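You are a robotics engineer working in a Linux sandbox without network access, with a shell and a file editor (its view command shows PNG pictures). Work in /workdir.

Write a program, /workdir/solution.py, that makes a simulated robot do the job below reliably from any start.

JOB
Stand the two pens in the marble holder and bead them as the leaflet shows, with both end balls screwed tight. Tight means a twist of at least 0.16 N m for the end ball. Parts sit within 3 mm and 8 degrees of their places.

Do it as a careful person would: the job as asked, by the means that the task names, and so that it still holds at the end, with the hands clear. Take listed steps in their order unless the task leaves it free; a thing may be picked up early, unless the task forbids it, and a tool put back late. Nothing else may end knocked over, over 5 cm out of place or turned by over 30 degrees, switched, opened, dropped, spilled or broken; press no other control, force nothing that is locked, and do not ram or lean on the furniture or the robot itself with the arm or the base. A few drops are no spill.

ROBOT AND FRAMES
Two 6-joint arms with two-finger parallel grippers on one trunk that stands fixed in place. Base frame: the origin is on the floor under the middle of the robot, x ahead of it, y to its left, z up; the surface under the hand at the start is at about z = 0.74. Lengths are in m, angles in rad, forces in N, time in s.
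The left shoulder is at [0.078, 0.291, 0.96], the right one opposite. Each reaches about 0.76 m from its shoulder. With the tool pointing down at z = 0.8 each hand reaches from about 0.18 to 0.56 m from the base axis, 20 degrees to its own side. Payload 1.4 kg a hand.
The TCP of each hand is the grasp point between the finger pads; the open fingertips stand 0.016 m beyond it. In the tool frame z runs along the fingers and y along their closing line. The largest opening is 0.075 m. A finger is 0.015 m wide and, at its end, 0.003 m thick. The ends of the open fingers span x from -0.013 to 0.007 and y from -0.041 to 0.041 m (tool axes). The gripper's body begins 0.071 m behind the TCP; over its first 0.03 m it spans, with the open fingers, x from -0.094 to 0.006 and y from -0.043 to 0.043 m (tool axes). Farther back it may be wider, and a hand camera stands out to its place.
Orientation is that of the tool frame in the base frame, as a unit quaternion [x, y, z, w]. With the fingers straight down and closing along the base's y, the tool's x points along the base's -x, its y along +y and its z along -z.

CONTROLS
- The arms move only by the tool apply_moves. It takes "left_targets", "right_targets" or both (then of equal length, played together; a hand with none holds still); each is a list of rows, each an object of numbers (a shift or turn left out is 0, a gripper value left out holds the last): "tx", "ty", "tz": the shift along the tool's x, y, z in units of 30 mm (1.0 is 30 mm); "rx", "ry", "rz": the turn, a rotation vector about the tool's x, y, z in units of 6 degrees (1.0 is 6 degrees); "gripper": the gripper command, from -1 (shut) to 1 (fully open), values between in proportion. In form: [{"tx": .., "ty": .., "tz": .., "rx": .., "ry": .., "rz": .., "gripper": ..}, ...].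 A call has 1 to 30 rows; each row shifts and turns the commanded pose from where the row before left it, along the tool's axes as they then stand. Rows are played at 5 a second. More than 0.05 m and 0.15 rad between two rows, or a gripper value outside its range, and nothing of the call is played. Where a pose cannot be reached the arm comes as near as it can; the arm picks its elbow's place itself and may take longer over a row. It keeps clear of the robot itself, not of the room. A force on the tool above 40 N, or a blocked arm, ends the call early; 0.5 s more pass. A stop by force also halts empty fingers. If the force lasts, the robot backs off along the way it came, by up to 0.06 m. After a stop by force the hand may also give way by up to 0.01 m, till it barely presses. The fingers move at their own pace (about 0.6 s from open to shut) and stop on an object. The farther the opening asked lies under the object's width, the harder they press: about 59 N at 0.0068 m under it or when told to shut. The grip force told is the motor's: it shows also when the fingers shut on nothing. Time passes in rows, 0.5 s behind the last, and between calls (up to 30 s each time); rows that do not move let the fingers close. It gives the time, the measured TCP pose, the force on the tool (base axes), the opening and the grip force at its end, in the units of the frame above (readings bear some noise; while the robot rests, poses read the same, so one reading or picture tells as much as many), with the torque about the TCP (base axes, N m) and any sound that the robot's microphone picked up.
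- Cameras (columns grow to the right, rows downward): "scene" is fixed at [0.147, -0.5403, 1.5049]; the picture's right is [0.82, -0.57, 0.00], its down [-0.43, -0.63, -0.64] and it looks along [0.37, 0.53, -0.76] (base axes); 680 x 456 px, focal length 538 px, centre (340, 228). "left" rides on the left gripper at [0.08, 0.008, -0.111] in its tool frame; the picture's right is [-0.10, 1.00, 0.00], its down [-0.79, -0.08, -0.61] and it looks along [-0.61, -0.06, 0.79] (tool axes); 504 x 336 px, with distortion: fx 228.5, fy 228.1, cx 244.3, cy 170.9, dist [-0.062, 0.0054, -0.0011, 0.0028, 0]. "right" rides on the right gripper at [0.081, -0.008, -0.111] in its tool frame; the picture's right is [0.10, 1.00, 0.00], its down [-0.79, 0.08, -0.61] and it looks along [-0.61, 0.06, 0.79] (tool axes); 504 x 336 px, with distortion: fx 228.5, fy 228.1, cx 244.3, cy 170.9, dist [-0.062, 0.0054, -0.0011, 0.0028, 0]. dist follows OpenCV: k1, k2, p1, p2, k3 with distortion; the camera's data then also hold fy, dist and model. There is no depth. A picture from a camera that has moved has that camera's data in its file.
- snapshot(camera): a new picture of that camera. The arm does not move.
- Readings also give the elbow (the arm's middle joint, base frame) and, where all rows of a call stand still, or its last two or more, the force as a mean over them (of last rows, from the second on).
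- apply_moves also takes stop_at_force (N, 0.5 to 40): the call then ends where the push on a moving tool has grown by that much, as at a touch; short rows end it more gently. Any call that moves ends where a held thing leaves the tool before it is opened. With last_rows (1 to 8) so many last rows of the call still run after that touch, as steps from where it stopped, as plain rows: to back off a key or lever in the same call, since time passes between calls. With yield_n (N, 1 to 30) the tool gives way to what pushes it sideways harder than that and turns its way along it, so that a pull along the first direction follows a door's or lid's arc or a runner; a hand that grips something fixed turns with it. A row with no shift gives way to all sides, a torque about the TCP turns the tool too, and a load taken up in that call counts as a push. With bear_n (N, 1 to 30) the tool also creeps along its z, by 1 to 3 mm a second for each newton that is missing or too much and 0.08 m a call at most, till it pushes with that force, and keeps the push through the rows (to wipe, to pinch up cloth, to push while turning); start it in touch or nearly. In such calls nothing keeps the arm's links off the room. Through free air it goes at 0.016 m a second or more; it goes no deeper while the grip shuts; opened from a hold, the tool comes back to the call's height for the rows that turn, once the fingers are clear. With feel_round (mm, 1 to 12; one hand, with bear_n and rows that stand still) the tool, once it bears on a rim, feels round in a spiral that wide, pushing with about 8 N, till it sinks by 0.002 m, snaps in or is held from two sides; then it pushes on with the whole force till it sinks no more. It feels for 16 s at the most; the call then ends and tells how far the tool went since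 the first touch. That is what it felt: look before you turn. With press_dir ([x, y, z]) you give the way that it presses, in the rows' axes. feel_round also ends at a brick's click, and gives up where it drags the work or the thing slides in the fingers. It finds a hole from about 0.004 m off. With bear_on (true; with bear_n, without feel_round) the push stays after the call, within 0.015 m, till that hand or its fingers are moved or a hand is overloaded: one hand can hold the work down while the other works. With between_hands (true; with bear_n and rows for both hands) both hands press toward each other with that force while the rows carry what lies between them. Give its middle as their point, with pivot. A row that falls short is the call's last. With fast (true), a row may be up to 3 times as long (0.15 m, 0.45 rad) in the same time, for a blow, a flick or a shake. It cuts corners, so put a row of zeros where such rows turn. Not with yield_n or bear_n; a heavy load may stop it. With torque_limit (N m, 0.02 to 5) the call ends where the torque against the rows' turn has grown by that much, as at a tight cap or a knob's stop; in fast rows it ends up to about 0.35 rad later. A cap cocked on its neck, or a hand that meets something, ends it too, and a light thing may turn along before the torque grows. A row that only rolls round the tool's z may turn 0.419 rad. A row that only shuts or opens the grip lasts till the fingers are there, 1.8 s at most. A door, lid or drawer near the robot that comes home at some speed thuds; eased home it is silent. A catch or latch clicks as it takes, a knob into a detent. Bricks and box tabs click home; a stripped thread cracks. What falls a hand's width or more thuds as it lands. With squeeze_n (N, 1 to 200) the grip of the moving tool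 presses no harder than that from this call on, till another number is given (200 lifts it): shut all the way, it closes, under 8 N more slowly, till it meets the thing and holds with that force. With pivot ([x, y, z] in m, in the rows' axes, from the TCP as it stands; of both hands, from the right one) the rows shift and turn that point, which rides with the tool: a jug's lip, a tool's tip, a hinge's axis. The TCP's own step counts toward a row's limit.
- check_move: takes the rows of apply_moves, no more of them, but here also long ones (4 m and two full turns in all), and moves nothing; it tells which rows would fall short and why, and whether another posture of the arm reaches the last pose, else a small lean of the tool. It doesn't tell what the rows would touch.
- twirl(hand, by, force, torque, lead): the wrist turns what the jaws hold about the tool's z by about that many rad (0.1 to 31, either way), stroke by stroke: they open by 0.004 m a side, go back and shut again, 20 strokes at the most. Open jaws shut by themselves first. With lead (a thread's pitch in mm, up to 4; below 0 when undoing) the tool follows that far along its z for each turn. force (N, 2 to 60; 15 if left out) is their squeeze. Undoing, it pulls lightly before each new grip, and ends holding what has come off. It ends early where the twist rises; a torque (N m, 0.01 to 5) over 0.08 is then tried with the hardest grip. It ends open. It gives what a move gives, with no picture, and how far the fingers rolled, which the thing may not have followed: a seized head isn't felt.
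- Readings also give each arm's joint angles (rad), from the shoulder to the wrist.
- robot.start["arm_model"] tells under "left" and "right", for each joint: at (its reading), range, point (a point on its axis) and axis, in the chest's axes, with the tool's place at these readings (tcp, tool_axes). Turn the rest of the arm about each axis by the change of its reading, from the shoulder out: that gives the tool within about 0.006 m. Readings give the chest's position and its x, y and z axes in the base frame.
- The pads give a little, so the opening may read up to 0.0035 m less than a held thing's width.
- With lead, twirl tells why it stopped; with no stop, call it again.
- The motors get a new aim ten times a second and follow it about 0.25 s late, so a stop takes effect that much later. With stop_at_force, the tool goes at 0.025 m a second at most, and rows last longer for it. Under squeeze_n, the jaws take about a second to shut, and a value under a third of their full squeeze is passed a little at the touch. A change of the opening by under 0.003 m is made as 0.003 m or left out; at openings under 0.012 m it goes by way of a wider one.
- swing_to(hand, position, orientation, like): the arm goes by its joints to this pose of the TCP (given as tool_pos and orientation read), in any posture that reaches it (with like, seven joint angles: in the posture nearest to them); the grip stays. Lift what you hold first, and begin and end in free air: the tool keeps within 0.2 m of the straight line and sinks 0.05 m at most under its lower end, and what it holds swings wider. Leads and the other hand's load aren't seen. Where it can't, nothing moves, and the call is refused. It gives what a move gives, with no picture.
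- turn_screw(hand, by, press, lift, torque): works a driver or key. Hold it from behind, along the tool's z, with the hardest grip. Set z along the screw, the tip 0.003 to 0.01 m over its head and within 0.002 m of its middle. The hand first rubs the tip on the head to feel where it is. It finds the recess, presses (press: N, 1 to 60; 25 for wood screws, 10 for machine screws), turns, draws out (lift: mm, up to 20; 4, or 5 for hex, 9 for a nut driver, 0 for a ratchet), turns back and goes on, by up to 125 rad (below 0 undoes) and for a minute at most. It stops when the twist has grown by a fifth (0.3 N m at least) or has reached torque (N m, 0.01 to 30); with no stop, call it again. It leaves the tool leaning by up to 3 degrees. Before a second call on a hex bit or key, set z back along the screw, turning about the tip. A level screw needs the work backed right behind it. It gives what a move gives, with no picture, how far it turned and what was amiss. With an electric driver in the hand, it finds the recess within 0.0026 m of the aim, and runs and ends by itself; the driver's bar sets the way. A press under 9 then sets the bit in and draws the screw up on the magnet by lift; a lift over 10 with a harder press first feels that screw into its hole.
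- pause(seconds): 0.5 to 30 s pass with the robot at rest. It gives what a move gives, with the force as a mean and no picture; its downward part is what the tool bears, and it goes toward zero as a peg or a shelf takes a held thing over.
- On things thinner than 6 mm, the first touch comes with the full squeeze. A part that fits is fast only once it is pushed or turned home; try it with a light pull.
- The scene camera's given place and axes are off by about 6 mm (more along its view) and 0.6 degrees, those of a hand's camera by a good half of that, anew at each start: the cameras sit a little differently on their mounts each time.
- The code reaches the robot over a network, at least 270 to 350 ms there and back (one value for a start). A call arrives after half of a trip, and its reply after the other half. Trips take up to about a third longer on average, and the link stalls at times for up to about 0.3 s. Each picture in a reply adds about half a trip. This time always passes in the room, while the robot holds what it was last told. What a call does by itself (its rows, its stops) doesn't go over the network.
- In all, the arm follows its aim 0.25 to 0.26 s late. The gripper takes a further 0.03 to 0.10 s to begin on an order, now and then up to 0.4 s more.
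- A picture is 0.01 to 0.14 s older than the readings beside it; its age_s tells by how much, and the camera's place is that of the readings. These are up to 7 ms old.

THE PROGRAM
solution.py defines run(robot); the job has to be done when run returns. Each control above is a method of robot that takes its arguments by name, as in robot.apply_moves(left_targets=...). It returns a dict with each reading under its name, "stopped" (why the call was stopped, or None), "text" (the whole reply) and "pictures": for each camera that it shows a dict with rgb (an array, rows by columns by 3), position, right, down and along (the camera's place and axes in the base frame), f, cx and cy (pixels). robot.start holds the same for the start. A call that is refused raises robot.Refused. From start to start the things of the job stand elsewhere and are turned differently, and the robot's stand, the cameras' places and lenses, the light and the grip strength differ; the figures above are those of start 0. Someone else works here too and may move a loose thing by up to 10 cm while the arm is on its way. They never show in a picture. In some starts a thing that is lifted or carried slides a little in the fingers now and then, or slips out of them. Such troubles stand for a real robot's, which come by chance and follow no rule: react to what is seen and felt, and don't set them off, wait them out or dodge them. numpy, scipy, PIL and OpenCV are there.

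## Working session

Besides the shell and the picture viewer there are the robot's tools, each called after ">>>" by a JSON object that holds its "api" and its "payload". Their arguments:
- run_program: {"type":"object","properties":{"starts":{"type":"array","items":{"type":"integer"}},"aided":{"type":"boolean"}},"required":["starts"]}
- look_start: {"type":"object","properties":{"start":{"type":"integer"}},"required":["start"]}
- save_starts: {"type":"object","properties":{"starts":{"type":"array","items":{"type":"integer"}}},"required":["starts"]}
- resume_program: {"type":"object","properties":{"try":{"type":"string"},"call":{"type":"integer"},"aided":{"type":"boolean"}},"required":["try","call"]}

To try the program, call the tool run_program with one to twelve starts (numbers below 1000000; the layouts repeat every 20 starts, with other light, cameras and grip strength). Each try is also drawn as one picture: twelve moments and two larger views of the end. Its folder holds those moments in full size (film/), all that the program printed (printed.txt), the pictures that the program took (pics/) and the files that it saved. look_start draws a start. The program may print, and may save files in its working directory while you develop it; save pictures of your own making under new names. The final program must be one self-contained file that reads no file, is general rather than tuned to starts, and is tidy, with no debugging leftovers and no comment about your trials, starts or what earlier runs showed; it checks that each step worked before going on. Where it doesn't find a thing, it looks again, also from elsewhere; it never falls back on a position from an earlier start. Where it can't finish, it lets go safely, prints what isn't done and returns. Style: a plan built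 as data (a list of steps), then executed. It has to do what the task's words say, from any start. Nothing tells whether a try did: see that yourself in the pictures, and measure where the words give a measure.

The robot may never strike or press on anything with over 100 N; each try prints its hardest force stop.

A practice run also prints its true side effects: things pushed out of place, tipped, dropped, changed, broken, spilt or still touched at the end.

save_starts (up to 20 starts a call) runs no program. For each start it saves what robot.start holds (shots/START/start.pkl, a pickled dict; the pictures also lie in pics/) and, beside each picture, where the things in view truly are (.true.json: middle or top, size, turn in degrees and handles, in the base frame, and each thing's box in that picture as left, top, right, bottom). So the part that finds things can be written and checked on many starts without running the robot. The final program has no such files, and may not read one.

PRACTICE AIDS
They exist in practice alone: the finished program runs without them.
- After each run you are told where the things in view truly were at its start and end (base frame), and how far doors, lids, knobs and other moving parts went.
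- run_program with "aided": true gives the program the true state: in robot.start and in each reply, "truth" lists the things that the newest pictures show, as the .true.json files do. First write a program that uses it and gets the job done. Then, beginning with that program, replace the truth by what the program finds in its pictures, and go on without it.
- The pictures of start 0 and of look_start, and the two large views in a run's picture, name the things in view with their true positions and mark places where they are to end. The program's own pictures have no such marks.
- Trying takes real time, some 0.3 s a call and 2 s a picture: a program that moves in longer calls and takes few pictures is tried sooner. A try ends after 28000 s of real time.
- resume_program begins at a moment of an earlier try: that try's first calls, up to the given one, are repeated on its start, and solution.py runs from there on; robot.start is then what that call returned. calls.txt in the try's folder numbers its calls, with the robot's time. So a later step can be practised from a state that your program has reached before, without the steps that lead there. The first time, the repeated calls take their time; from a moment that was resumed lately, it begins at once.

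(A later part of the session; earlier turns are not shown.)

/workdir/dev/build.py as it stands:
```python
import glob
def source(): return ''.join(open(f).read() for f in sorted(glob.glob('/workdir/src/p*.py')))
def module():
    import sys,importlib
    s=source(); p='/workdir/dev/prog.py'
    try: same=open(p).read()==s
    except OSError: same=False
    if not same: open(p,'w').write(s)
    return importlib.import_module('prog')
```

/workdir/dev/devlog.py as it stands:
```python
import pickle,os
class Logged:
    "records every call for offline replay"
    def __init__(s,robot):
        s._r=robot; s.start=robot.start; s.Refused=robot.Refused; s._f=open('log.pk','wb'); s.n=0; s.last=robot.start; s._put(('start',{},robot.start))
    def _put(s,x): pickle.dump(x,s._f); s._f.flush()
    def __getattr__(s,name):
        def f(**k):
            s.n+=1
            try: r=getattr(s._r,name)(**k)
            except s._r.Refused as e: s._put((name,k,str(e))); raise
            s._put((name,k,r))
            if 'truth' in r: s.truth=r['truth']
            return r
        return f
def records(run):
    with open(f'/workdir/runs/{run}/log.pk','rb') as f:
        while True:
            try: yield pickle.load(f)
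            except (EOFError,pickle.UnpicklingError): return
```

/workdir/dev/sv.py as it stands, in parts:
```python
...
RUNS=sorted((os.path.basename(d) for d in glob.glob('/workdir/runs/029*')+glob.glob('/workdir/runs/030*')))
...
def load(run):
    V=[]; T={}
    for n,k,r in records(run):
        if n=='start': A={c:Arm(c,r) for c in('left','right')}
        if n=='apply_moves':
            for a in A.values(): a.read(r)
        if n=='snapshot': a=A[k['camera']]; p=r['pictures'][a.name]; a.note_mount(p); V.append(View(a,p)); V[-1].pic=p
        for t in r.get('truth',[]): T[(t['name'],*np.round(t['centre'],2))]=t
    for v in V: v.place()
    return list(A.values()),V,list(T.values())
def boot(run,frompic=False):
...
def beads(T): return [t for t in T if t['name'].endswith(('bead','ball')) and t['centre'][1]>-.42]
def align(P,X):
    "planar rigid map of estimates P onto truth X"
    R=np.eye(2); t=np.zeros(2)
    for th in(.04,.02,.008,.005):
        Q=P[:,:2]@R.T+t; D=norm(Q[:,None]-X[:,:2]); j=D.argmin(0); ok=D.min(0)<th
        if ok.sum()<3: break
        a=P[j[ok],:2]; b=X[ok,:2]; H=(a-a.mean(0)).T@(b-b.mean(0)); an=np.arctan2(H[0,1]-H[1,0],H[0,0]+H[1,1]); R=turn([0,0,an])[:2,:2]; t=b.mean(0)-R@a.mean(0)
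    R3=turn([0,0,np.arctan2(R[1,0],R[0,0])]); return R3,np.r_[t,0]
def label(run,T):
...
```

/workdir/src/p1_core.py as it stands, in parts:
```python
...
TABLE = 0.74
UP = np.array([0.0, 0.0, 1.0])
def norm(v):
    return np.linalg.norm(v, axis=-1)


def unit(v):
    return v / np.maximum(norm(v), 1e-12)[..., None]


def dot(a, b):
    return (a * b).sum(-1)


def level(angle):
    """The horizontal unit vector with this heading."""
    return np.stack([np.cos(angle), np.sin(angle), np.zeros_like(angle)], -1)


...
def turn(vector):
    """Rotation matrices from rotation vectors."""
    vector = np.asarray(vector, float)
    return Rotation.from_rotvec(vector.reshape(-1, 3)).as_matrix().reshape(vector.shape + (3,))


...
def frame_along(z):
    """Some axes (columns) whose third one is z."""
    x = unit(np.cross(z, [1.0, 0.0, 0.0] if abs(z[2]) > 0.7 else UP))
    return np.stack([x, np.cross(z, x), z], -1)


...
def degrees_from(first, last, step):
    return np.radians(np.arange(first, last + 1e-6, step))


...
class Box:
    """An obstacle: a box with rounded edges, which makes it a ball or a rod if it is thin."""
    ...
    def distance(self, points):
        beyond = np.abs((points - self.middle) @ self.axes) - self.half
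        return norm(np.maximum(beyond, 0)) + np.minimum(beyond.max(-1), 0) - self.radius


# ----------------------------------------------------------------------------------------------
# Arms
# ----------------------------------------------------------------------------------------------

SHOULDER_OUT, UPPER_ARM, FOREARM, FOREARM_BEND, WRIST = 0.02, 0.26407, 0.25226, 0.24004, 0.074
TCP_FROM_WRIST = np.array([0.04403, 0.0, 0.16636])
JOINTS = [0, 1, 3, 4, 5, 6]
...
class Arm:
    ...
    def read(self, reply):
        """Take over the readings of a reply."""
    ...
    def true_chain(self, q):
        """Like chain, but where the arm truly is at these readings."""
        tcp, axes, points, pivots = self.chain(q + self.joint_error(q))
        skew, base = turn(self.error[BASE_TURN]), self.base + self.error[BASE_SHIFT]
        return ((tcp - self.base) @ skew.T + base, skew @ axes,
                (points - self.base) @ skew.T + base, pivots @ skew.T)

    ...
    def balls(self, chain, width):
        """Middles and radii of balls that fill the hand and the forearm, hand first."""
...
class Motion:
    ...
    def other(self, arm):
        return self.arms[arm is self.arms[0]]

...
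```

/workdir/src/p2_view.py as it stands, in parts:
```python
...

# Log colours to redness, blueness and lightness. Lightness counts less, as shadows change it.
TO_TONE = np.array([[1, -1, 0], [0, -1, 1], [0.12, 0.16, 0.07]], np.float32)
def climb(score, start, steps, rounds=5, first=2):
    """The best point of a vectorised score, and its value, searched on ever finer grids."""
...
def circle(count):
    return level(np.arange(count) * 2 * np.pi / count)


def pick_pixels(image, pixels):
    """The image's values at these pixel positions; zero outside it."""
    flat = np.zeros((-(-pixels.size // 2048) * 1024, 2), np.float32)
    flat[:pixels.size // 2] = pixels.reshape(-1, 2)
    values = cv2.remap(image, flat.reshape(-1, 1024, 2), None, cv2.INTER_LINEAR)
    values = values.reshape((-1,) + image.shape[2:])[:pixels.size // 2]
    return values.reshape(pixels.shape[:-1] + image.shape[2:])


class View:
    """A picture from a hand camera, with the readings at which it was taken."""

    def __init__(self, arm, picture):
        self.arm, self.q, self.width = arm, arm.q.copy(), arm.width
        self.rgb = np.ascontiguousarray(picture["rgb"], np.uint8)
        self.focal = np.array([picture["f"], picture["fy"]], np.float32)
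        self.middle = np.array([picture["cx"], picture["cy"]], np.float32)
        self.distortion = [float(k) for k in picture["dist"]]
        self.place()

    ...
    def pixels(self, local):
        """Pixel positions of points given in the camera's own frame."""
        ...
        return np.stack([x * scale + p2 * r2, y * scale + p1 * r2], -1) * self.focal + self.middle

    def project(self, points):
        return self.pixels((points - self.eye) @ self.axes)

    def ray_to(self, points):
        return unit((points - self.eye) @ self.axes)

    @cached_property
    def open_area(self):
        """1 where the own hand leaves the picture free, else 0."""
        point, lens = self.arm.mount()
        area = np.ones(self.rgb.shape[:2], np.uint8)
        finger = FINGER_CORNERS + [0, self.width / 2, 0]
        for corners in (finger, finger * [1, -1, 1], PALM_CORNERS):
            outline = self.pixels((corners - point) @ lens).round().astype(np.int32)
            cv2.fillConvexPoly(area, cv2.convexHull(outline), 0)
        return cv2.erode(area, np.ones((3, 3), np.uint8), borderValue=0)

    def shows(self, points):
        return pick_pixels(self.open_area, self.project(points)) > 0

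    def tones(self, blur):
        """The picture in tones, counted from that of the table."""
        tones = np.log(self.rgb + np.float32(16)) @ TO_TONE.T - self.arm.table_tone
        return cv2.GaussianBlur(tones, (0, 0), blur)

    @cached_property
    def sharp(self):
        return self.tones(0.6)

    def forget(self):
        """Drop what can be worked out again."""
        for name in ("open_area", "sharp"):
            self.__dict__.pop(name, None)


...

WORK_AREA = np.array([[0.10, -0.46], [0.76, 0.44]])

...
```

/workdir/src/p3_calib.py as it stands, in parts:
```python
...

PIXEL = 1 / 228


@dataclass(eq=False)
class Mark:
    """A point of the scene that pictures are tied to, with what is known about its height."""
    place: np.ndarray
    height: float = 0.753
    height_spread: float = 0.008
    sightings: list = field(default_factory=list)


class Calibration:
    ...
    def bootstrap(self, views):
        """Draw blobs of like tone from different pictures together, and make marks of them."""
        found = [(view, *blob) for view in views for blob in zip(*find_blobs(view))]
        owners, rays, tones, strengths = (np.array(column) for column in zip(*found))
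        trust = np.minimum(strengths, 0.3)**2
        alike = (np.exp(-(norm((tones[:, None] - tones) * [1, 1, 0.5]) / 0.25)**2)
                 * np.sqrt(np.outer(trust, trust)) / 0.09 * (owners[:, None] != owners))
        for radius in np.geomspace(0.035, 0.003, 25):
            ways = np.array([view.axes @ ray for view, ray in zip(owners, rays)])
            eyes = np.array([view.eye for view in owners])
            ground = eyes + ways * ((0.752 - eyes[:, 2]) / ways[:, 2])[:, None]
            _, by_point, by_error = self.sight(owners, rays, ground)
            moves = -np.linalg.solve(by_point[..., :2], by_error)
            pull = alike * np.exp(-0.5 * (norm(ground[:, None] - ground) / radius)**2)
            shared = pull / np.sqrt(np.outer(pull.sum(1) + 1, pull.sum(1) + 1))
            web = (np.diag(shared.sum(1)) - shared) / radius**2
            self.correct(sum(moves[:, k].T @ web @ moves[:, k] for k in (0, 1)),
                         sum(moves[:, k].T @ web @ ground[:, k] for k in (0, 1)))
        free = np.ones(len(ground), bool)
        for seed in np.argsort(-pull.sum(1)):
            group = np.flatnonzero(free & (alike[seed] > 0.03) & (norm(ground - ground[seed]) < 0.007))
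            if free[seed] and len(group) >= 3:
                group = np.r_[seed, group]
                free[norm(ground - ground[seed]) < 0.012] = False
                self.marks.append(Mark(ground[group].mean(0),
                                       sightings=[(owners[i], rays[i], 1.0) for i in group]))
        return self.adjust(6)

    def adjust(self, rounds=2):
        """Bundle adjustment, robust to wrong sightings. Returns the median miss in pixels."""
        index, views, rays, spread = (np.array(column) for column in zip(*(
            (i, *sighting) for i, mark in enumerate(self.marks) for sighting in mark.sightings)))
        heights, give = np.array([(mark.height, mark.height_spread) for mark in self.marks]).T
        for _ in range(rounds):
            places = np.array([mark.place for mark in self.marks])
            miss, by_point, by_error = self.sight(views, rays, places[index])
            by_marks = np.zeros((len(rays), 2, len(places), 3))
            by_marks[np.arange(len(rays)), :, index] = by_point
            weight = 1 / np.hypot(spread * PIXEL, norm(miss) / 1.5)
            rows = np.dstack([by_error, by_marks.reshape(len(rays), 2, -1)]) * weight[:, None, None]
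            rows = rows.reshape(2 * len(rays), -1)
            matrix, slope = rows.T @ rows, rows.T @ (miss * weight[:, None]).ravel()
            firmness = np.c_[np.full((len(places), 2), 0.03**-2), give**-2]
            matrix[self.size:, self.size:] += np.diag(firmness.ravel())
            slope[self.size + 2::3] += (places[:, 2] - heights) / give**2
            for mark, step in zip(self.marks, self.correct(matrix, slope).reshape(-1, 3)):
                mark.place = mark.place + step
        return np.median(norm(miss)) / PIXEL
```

View /workdir/tmp/a.png

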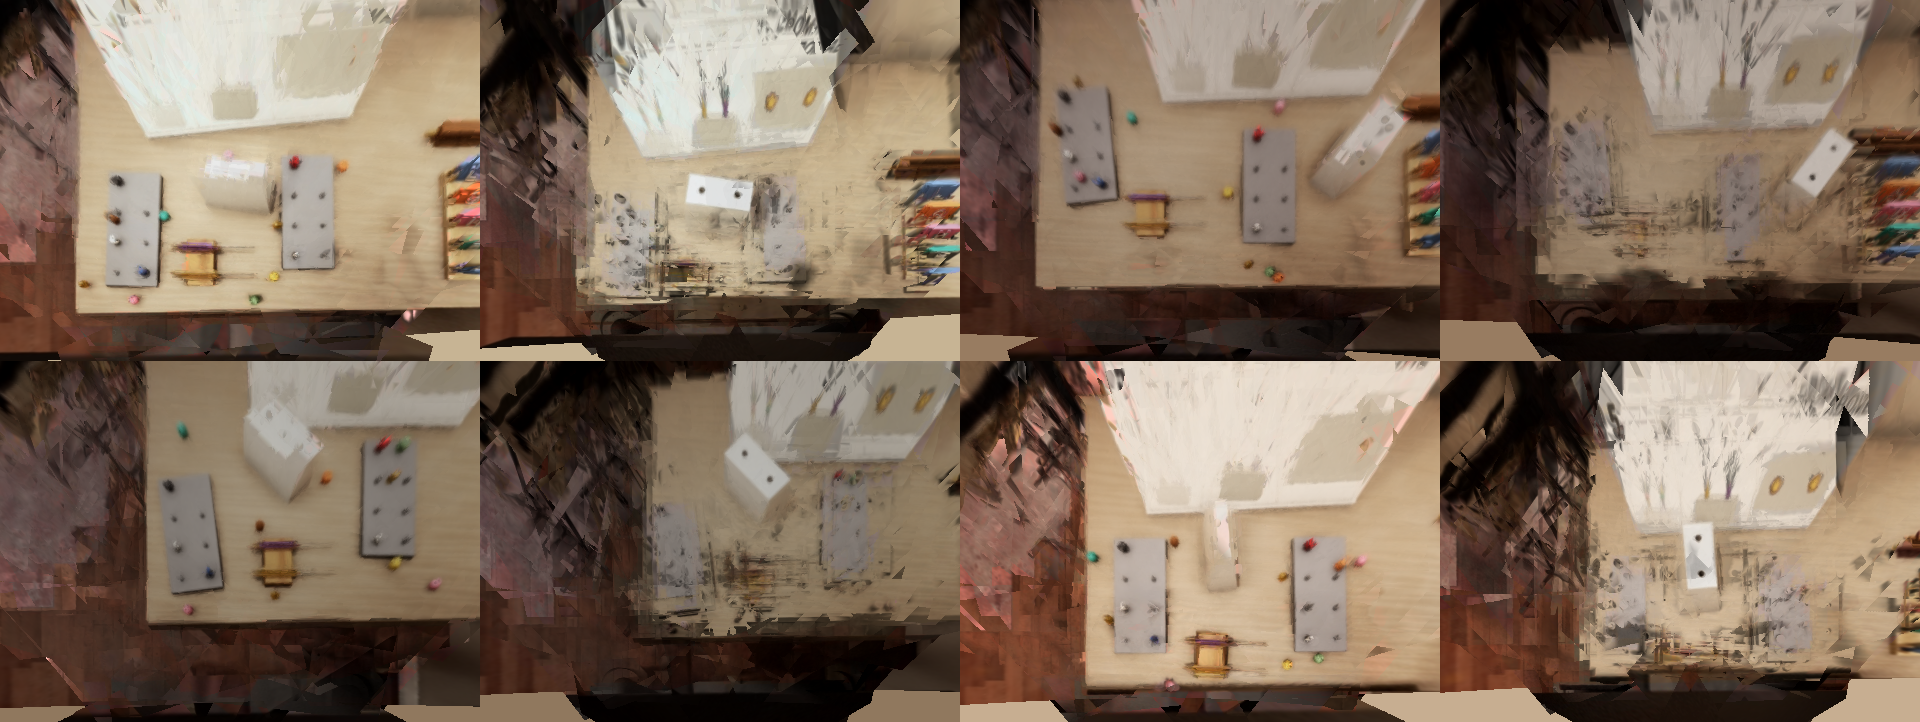

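```bash
cd /workdir; python3 - <<'E'
s=open('src/p1_core.py').read()
s=s.replace('''        return norm(np.maximum(beyond, 0)) + np.minimum(beyond.max(-1), 0) - self.radius
''','''        return norm(np.maximum(beyond, 0)) + np.minimum(beyond.max(-1), 0) - self.radius

    def hides(self, eye, points):
        """Whether the box lies between the eye and the points."""
        start, way = (eye - self.middle) @ self.axes, (points - eye) @ self.axes + 1e-9
        half = np.copysign(np.add(self.half, self.radius), way)
        enter, leave = ((-half - start) / way).max(-1), ((half - start) / way).min(-1)
        return (enter < leave) & (enter < 1) & (leave > 0)
''')
open('src/p1_core.py','w').write(s)
s=open('src/p2_view.py').read()
i=s.index('WORK_AREA =')
s=s[:i]+'''def edge_score(view, points, normals, gap=1.0, weights=1.0):
    """How sharply the tone changes across an outline, given as points and normals in space."""
    rays = points - view.eye
    across = normals - rays * (dot(normals, rays) / dot(rays, rays))[..., None]
    across = unit(across) * (norm(rays) * PIXEL * gap)[..., None]
    inner, outer = (pick_pixels(view.sharp, view.project(points + way)) for way in (-across, across))
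    step = norm(inner - outer)
    return (weights * step / (step + 0.2)).mean(-1)


def solid_outline(profile, axis, toward, count=32):
    """The outline of a small convex solid of revolution seen from a direction, about its middle."""
    ways = circle(count) @ frame_along(toward).T
    along = (axis @ ways.T)[..., None]
    support = (along * profile[:, 0] + np.sqrt(np.maximum(1 - along**2, 0)) * profile[:, 1]).max(-1)
    reach = support[..., None, :] / np.maximum(ways @ ways.T, 1e-3)
    return reach.min(-1)[..., None] * ways, ways[reach.argmin(-1)]


def measure(view, middle, outline, search, weights=1.0):
    """Shift an outline across the line of sight to where it fits best. Gives that place and the fit."""
    points, normals = outline
    across = frame_along(unit(view.eye - middle))[:, :2].T
    step = 0.7 * PIXEL * norm(view.eye - middle)
    shift, fit = climb(lambda shifts: edge_score(
        view, middle + (shifts @ across)[:, None] + points, normals, weights=weights),
        [0, 0], [step, step], 2, int(search / step) + 1)
    return middle + shift @ across, fit
'''
s=s.replace("# Log colours","PIXEL = 1 / 228\n\n# Log colours")
s=s.replace('''    def __init__(self, arm, picture):
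        self.arm, self.q, self.width = arm, arm.q.copy(), arm.width
''','''    def __init__(self, arm, other, picture):
        self.arm, self.q, self.width = arm, arm.q.copy(), arm.width
        self.other_arm = other.balls(other.true_chain(other.q), other.width)
''')
s=s.replace('''    def shows(self, points):
        return pick_pixels(self.open_area, self.project(points)) > 0
''','''    @cached_property
    def clear_area(self):
        """Like open_area, but also without the other arm."""
        area = self.open_area.copy()
        middles, radii = self.other_arm
        rims = middles[:, None] + 1.2 * radii[:, None, None] * (circle(8) @ self.axes.T)
        for rim in rims[(((rims - self.eye) @ self.axes)[..., 2] > 0.4 * norm(rims - self.eye)).all(-1)]:
            cv2.fillConvexPoly(area, cv2.convexHull(self.project(rim).round().astype(np.int32)), 0)
        return area

    def shows(self, points, screens=()):
        """Which points are in the picture and hidden neither by an arm nor by one of the boxes."""
        seen = pick_pixels(self.clear_area, self.project(points)) > 0
        for box in screens:
            seen[seen.copy()] = ~box.hides(self.eye, points[seen])
        return seen
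''').replace('("open_area", "sharp")','("open_area", "clear_area", "sharp")')
open('src/p2_view.py','w').write(s)
s=open('src/p3_calib.py').read()
s=s.replace("PIXEL = 1 / 228\n\n\n","\n")
s=s.replace('''    """A point of the scene that pictures are tied to, with what is known about its height."""
    place: np.ndarray
    height: float = 0.753
    height_spread: float = 0.008
''','''    """A point of the scene that pictures are tied to, with where it is expected and how surely."""
    place: np.ndarray
    expected: np.ndarray
    spread: tuple
''')
s=s.replace('''                self.marks.append(Mark(ground[group].mean(0),
                                       sightings=[(owners[i], rays[i], 1.0) for i in group]))
''','''                place = ground[group].mean(0)
                self.marks.append(Mark(place, place, (0.03, 0.03, 0.008),
                                       [(owners[i], rays[i], 1.0) for i in group[1:]]))
''')
s=s.replace('''        heights, give = np.array([(mark.height, mark.height_spread) for mark in self.marks]).T
''','''        expected = np.array([mark.expected for mark in self.marks])
        firmness = np.ravel([mark.spread for mark in self.marks])**-2
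''')
s=s.replace('''            firmness = np.c_[np.full((len(places), 2), 0.03**-2), give**-2]
            matrix[self.size:, self.size:] += np.diag(firmness.ravel())
            slope[self.size + 2::3] += (places[:, 2] - heights) / give**2
''','''            matrix[self.size:, self.size:] += np.diag(firmness)
            slope[self.size:] += (places - expected).ravel() * firmness
''')
open('src/p3_calib.py','w').write(s)
s=open('dev/sv.py').read()
s=s.replace("V.append(View(a,p))","V.append(View(a,A['left' if a.name=='right' else 'right'],p))")
open('dev/sv.py','w').write(s)
E
cat > src/p2b_maps.py <<'E'


# ----------------------------------------------------------------------------------------------
# Maps of the table
# ----------------------------------------------------------------------------------------------

WORK_AREA = np.array([[0.10, -0.48], [0.80, 0.44]])
CELL = 0.002


def area_grid(height, area=WORK_AREA, spacing=CELL):
    """Points (rows along x, columns along y) that cover an area at one height."""
    x, y = np.meshgrid(*(np.arange(low, high, spacing) for low, high in area.T), indexing="ij")
    return np.stack([x, y, np.full_like(x, height)], -1)


def table_tone(views):
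    """The tone that the table has in one camera's pictures."""
    points = area_grid(TABLE, np.array([[0.22, -0.36], [0.48, 0.28]]), 0.01)
    return np.median(np.vstack([pick_pixels(view.tones(1.5), view.project(points))[view.shows(points)]
                                for view in views]), 0)


def tone_map(views, points, screens=()):
    """The median tone that the pictures show at the points; that of the table where none does."""
    layers = np.full((len(views),) + points.shape, np.nan, np.float32)
    for layer, view in zip(layers, views):
        seen = view.shows(points, screens) & (unit(view.eye - points)[..., 2] > 0.3)
        tones = pick_pixels(view.tones(0.8), view.project(points[seen]))
        wood = tones[norm(tones[:, :2]) < 0.07, 2]
        layer[seen] = tones - [0, 0, np.median(wood) if len(wood) > 500 else 0]
    middle = np.isfinite(layers).sum(0) // 2
    layers.sort(0)
    return np.nan_to_num(np.take_along_axis(layers, middle[None], 0)[0])


def likeness(tones, tone, spread):
    return np.exp(-0.5 * norm((tones - np.float32(tone)) / np.float32(spread))**2)


def best_match(evidence, points, template, yaws):
    """The best place, yaw and score for a template: weighted rectangles (x, y, half x, half y)."""
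    reach = max(np.hypot(abs(x) + half_x, abs(y) + half_y) for _, x, y, half_x, half_y in template)
    steps = np.arange(-int(reach / CELL) - 1, int(reach / CELL) + 2) * CELL
    offsets = np.stack(np.meshgrid(steps, steps, [0], indexing="ij"), -1)[:, :, 0]
    matches = []
    for yaw in yaws:
        local, kernel = (offsets @ turn(yaw * UP))[..., :2], 0
        for weight, *middle, half_x, half_y in template:
            cover = np.clip(([half_x, half_y] - np.abs(local - middle)) / CELL + 0.5, 0, 1).prod(-1)
            kernel = kernel + weight * cover / cover.sum()
        response = cv2.filter2D(np.float32(evidence), -1, np.float32(kernel), borderType=cv2.BORDER_CONSTANT)
        matches.append((points.reshape(-1, 3)[response.argmax()], yaw, response.max()))
    return max(matches, key=lambda match: match[2])


def frame_template(half_x, half_y, rim):
    """A template for a rectangle that differs from a rim round it."""
    return ([(1.0, 0, 0, half_x, half_y)]
            + [(-0.25, side * (half_x + rim), 0, rim, half_y) for side in (1, -1)]
            + [(-0.25, 0, side * (half_y + rim), half_x, rim) for side in (1, -1)])


def blob_map(view, points, screens=()):
    """For a grid of points: which are in sight, how much a ball of a bead's size there stands out
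    from all round it, and its tone, with the lightness counted from that of its surroundings."""
    seen = (view.shows(points, screens) & (unit(view.eye - points)[..., 2] > 0.42)
            & (norm(view.eye - points) < 0.6))
    strength, tone = np.zeros(seen.shape, np.float32), np.zeros(points.shape, np.float32)
    if not seen.any():
        return seen, strength, tone
    local = ((points[seen] - view.eye) @ view.axes).astype(np.float32)
    side = unit(np.cross(local, np.float32([0, 1, 0])))
    middle, tones = view.pixels(local), view.tones(0.9)
    right, below = (view.pixels(local + 0.001 * way) - middle for way in (side, unit(np.cross(local, side))))

    def ring(image, millimetres, count):
        return np.array([pick_pixels(image, middle + millimetres * (float(x) * right + float(y) * below))
                         for x, y, _ in circle(count)])

    inside, around = ring(tones, 5, 6), ring(tones, 13, 12)
    mean = inside.mean(0)
    strength[seen] = np.sort(norm(around - mean), 0)[:4].mean(0) - norm(inside - mean).mean(0)
    mean[:, 2] -= np.median(around[..., 2], 0)
    tone[seen] = mean
    seen[seen.copy()] = ring(view.clear_area, 10, 8).min(0) > 0
    return seen, strength * seen, tone


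def peaks(image, least, span):
    """Where an image, smoothed, is above a level and the highest within a span of cells."""
    image = cv2.GaussianBlur(np.float32(image), (0, 0), 0.8)
    return (image == cv2.dilate(image, np.ones((span, span), np.uint8))) & (image > least)


def find_blobs(view):
    """The rays, tones and strengths of the clear blobs in one picture."""
    points = area_grid(0.752)
    _, strength, tone = blob_map(view, points)
    found = peaks(strength, 0.11, 11)
    return view.ray_to(points[found]), tone[found], strength[found]


def shared_blobs(views, points, screens):
    """The places, tones and strengths of the blobs on which the pictures agree."""
    count, total, tones = 0, 0, 0
    for view in views:
        seen, strength, tone = blob_map(view, points, screens)
        weight = seen * np.minimum(1, 0.33 / norm(view.eye - points))**2
        count, total = count + weight, total + weight * strength
        tones = tones + (weight * (np.maximum(strength, 0) + 1e-4))[..., None] * np.dstack([tone, seen])
    strength = total / (count + 0.5)
    found = peaks(strength, 0.02, 11)
    return points[found], tones[found, :3] / (tones[found, 3:] + 1e-9), strength[found]
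E
mv src/p2_view.py src/p2a_view.py
python3 - <<'E'
s=open('/workdir/src/p2a_view.py').read()
s=s.replace("(-(-pixels.size // 2048) * 1024, 2)","((pixels.size // 2048 + 1) * 1024, 2)")
open('/workdir/src/p2a_view.py','w').write(s)
E
cat > dev/t13.py <<'E'
from sv import *
out=[]
def wrap(a,p): return (a+p/2)%p-p/2
for run in RUNS:
    A,V,T,C,e=boot(run); label(run,T); R,t=align(np.array([m.place for m in C.marks]),np.array([b['centre'] for b in beads(T)])); t0=time.time()
    def cmp(m,name,p=180,off=90):
        c=[x for x in T if x['kind']==name]
        if not c: return '%s ? %.2f'%(name,m[2])
        x=min(c,key=lambda x:norm(x['centre']-m[0])); d=(R@m[0]+t-x['centre'])[:2]*1e3
        return '%s (%d %d) %d s%.2f'%(name[:6],*d,wrap(np.degrees(m[1])-x['yaw']-off,p),m[2])
    P=area_grid(.796); W=likeness(tone_map(V,P),(-.12,.17,.12),(.09,.09,.1))
    h=best_match(W,P,frame_template(.065,.03,.005)+[(1,0,0,.065,.03)]+[(-.5,s*.035,0,.004,.004) for s in(1,-1)],degrees_from(0,175,5))
    box=Box(h[0]-[0,0,.028],(.065,.03,.028),turn(h[1]*UP))
    P=area_grid(.75); M=tone_map(V,P,[box]); W=likeness(M,(-.1,.14,.1),(.09,.1,.08))
    l=best_match(W,P,[(1,.012,0,.012,.21),(-1,-.012,0,.012,.21),(-.3,.01,.235,.01,.015),(-.3,.01,-.235,.01,.015)],degrees_from(-30,30,1.5))
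    l=(l[0]+.0915*level(l[1]),)+l[1:]
    W=likeness(M,(-.12,.2,-.12),(.07,.08,.08)); bs=[]
    for i in range(3):
        b=best_match(W,P,frame_template(.115,.052,.005),degrees_from(-90,87,3)); bs.append(b); W[Box(b[0],(.115,.052,1),turn(b[1]*UP)).distance(P)<.005]=0
    P=area_grid(.758); M=tone_map(V,P,[box]); tp=[(1,0,0,.032,.004),(-.5,0,.012,.032,.003),(-.5,0,-.012,.032,.003)]
    pu=best_match(likeness(M,(.25,.55,-.2),(.2,.2,.25)),P,tp,degrees_from(0,175,5)); go=best_match(likeness(M,(.15,-.5,-.1),(.12,.14,.25)),P,tp,degrees_from(0,175,5))
    k=lambda m:M[tuple(((m[0][:2]-WORK_AREA[0])/CELL).round().astype(int))]
    print(run[-2:],cmp(h,'holder',off=0),'|',cmp(l,'leaflet'),'|',*[cmp(b,'bead board') for b in bs[:2]],'%.2f'%bs[2][2],'|',cmp(pu,'purple'),cmp(go,'gold'),k(pu),k(go),'t%.0f'%(time.time()-t0))
E
python3 dev/t13.py
```

```text
40 holder (-1 0) 3 s1.38 | leaflet ? 0.65 | bead b (-2 0) -1 s0.17 bead b (-2 2) 0 s0.16 0.02 | purple (-1 31) 1 s0.67 gold (0 22) 1 s0.39 [ 0.25  0.43 -0.15] [ 0.06 -0.38 -0.02] t5
41 holder (0 0) 3 s1.44 | leaflet ? 0.70 | bead b (0 0) 0 s0.17 bead b (-1 -1) -1 s0.14 0.02 | purple (2 33) 1 s0.80 gold (2 25) 1 s0.63 [ 0.26  0.52 -0.14] [ 0.08 -0.44 -0.06] t5
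42 holder (-4 0) 1 s1.39 | leaflet ? 0.78 | bead b (0 0) 0 s0.35 bead b (-3 0) -1 s0.23 0.02 | purple (3 32) -4 s0.81 gold (3 22) -3 s0.60 [ 0.33  0.63 -0.2 ] [ 0.11 -0.46 -0.06] t5
43 holder (1 0) 2 s1.02 | leaflet ? 0.73 | bead b (0 1) 0 s0.29 bead b (-1 0) 0 s0.25 0.03 | purple (1 30) 1 s0.77 gold (0 24) 1 s0.34 [ 0.23  0.49 -0.16] [ 0.19 -0.44 -0.16] t5
44 holder (-1 0) 0 s1.43 | leaflet ? 0.71 | bead b (-2 0) 0 s0.28 bead b (-3 -1) 0 s0.24 0.02 | purple (0 31) 3 s0.70 gold (1 24) -2 s0.63 [ 0.2  0.5 -0.1] [ 0.06 -0.4  -0.05] t5
45 holder (0 -1) 2 s1.23 | leaflet ? 0.71 | bead b (-3 1) 1 s0.28 bead b (-4 -2) 1 s0.27 0.03 | purple (-1 32) 0 s0.57 gold (-3 28) 0 s0.41 [ 0.15  0.45 -0.11] [ 0.21 -0.44 -0.16] t5
46 holder (-4 0) -1 s0.81 | leaflet ? 0.65 | bead b (-3 2) -1 s0.32 bead b (-4 -2) -1 s0.27 0.03 | purple (-3 29) 0 s0.56 gold (-8 29) 0 s0.39 [ 0.08  0.4  -0.07] [ 0.29 -0.6  -0.26] t5
47 holder (0 0) -3 s1.33 | leaflet ? 0.74 | bead b (-3 0) 0 s0.24 bead b (0 2) 0 s0.23 0.05 | purple (0 32) -1 s0.66 gold (0 48) 4 s0.35 [ 0.16  0.44 -0.11] [ 0.07 -0.36 -0.1 ] t4
48 holder (1 0) 0 s0.73 | leaflet ? 0.65 | bead b (-1 0) -2 s0.26 bead b (-1 0) -1 s0.24 0.03 | purple (13 30) -3 s0.57 gold (8 31) -3 s0.38 [ 0.1   0.43 -0.07] [ 0.22 -0.52 -0.16] t4
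49 holder (0 0) 2 s1.61 | leafle (-10 4) 1 s0.74 | bead b (-1 1) 0 s0.22 bead b (0 0) 0 s0.19 0.04 | purple (-1 32) 0 s0.75 gold (-4 35) 0 s0.55 [ 0.27  0.54 -0.15] [ 0.2  -0.61 -0.18] t4
50 holder (-1 0) 1 s1.46 | leafle (-8 -1) 0 s0.60 | bead b (-1 0) 0 s0.14 bead b (0 0) 0 s0.12 0.02 | purple (1 31) -3 s0.69 gold (0 27) 2 s0.54 [ 0.35  0.54 -0.21] [ 0.2  -0.52 -0.08] t5
51 holder (0 1) -2 s1.15 | leaflet ? 0.50 | bead b (1 0) -2 s0.11 bead b (0 0) 0 s0.11 0.02 | purple (0 32) -3 s0.59 gold (0 42) 3 s0.55 [ 0.3   0.5  -0.15] [ 0.22 -0.44 -0.12] t5
52 holder (-2 0) -2 s1.42 | leaflet ? 0.74 | bead b (-1 4) 0 s0.24 bead b (-1 -1) 0 s0.21 0.02 | purple (2 30) -4 s0.76 gold (3 23) -4 s0.62 [ 0.19  0.55 -0.07] [ 0.21 -0.58 -0.15] t5
53 holder (-1 0) -3 s1.39 | leaflet ? 0.82 | bead b (-4 0) 1 s0.30 bead b (-3 -1) -1 s0.21 0.02 | purple (0 33) -1 s0.82 gold (0 25) -1 s0.50 [ 0.19  0.52 -0.09] [ 0.06 -0.39 -0.05] t5
54 holder (0 0) 1 s1.24 | leaflet ? 0.60 | bead b (0 0) 0 s0.15 bead b (-1 1) 2 s0.14 0.02 | purple (0 32) 1 s0.62 gold (1 31) 1 s0.62 [ 0.28  0.44 -0.14] [ 0.11 -0.38 -0.04] t5
55 holder (-1 0) 0 s1.48 | leaflet ? 0.60 | bead b (-1 0) 1 s0.14 bead b (-3 0) 0 s0.12 0.02 | purple (0 31) -1 s0.74 gold (2 23) -1 s0.61 [ 0.23  0.51 -0.15] [ 0.14 -0.42 -0.08] t5
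56 holder (-1 0) 2 s1.16 | leaflet ? 0.66 | bead b (-2 0) 1 s0.27 bead b (-1 -1) 1 s0.25 0.04 | purple (0 31) -1 s0.58 gold (-4 41) -1 s0.35 [ 0.11  0.42 -0.06] [ 0.27 -0.74 -0.23] t5
57 holder (-1 2) -3 s1.30 | leaflet ? 0.76 | bead b (-1 1) -1 s0.24 bead b (-3 0) -1 s0.21 0.05 | purple (2 33) -3 s0.68 gold (1 44) 2 s0.38 [ 0.1   0.47 -0.03] [ 0.07 -0.49 -0.07] t5
58 holder (-1 0) 0 s1.31 | leaflet ? 0.77 | bead b (-3 0) 1 s0.30 bead b (0 0) 0 s0.24 0.09 | purple (8 32) -2 s0.82 gold (10 40) 8 s0.20 [ 0.19  0.54 -0.05] [-0.01 -0.23  0.03] t5
59 holder (0 0) 2 s0.87 | leaflet ? 0.67 | bead b (0 0) 2 s0.32 bead b (-1 0) 0 s0.31 0.06 | purple (2 29) -1 s0.79 gold (2 22) -1 s0.48 [ 0.2   0.52 -0.12] [ 0.1  -0.48 -0.06] t5
```

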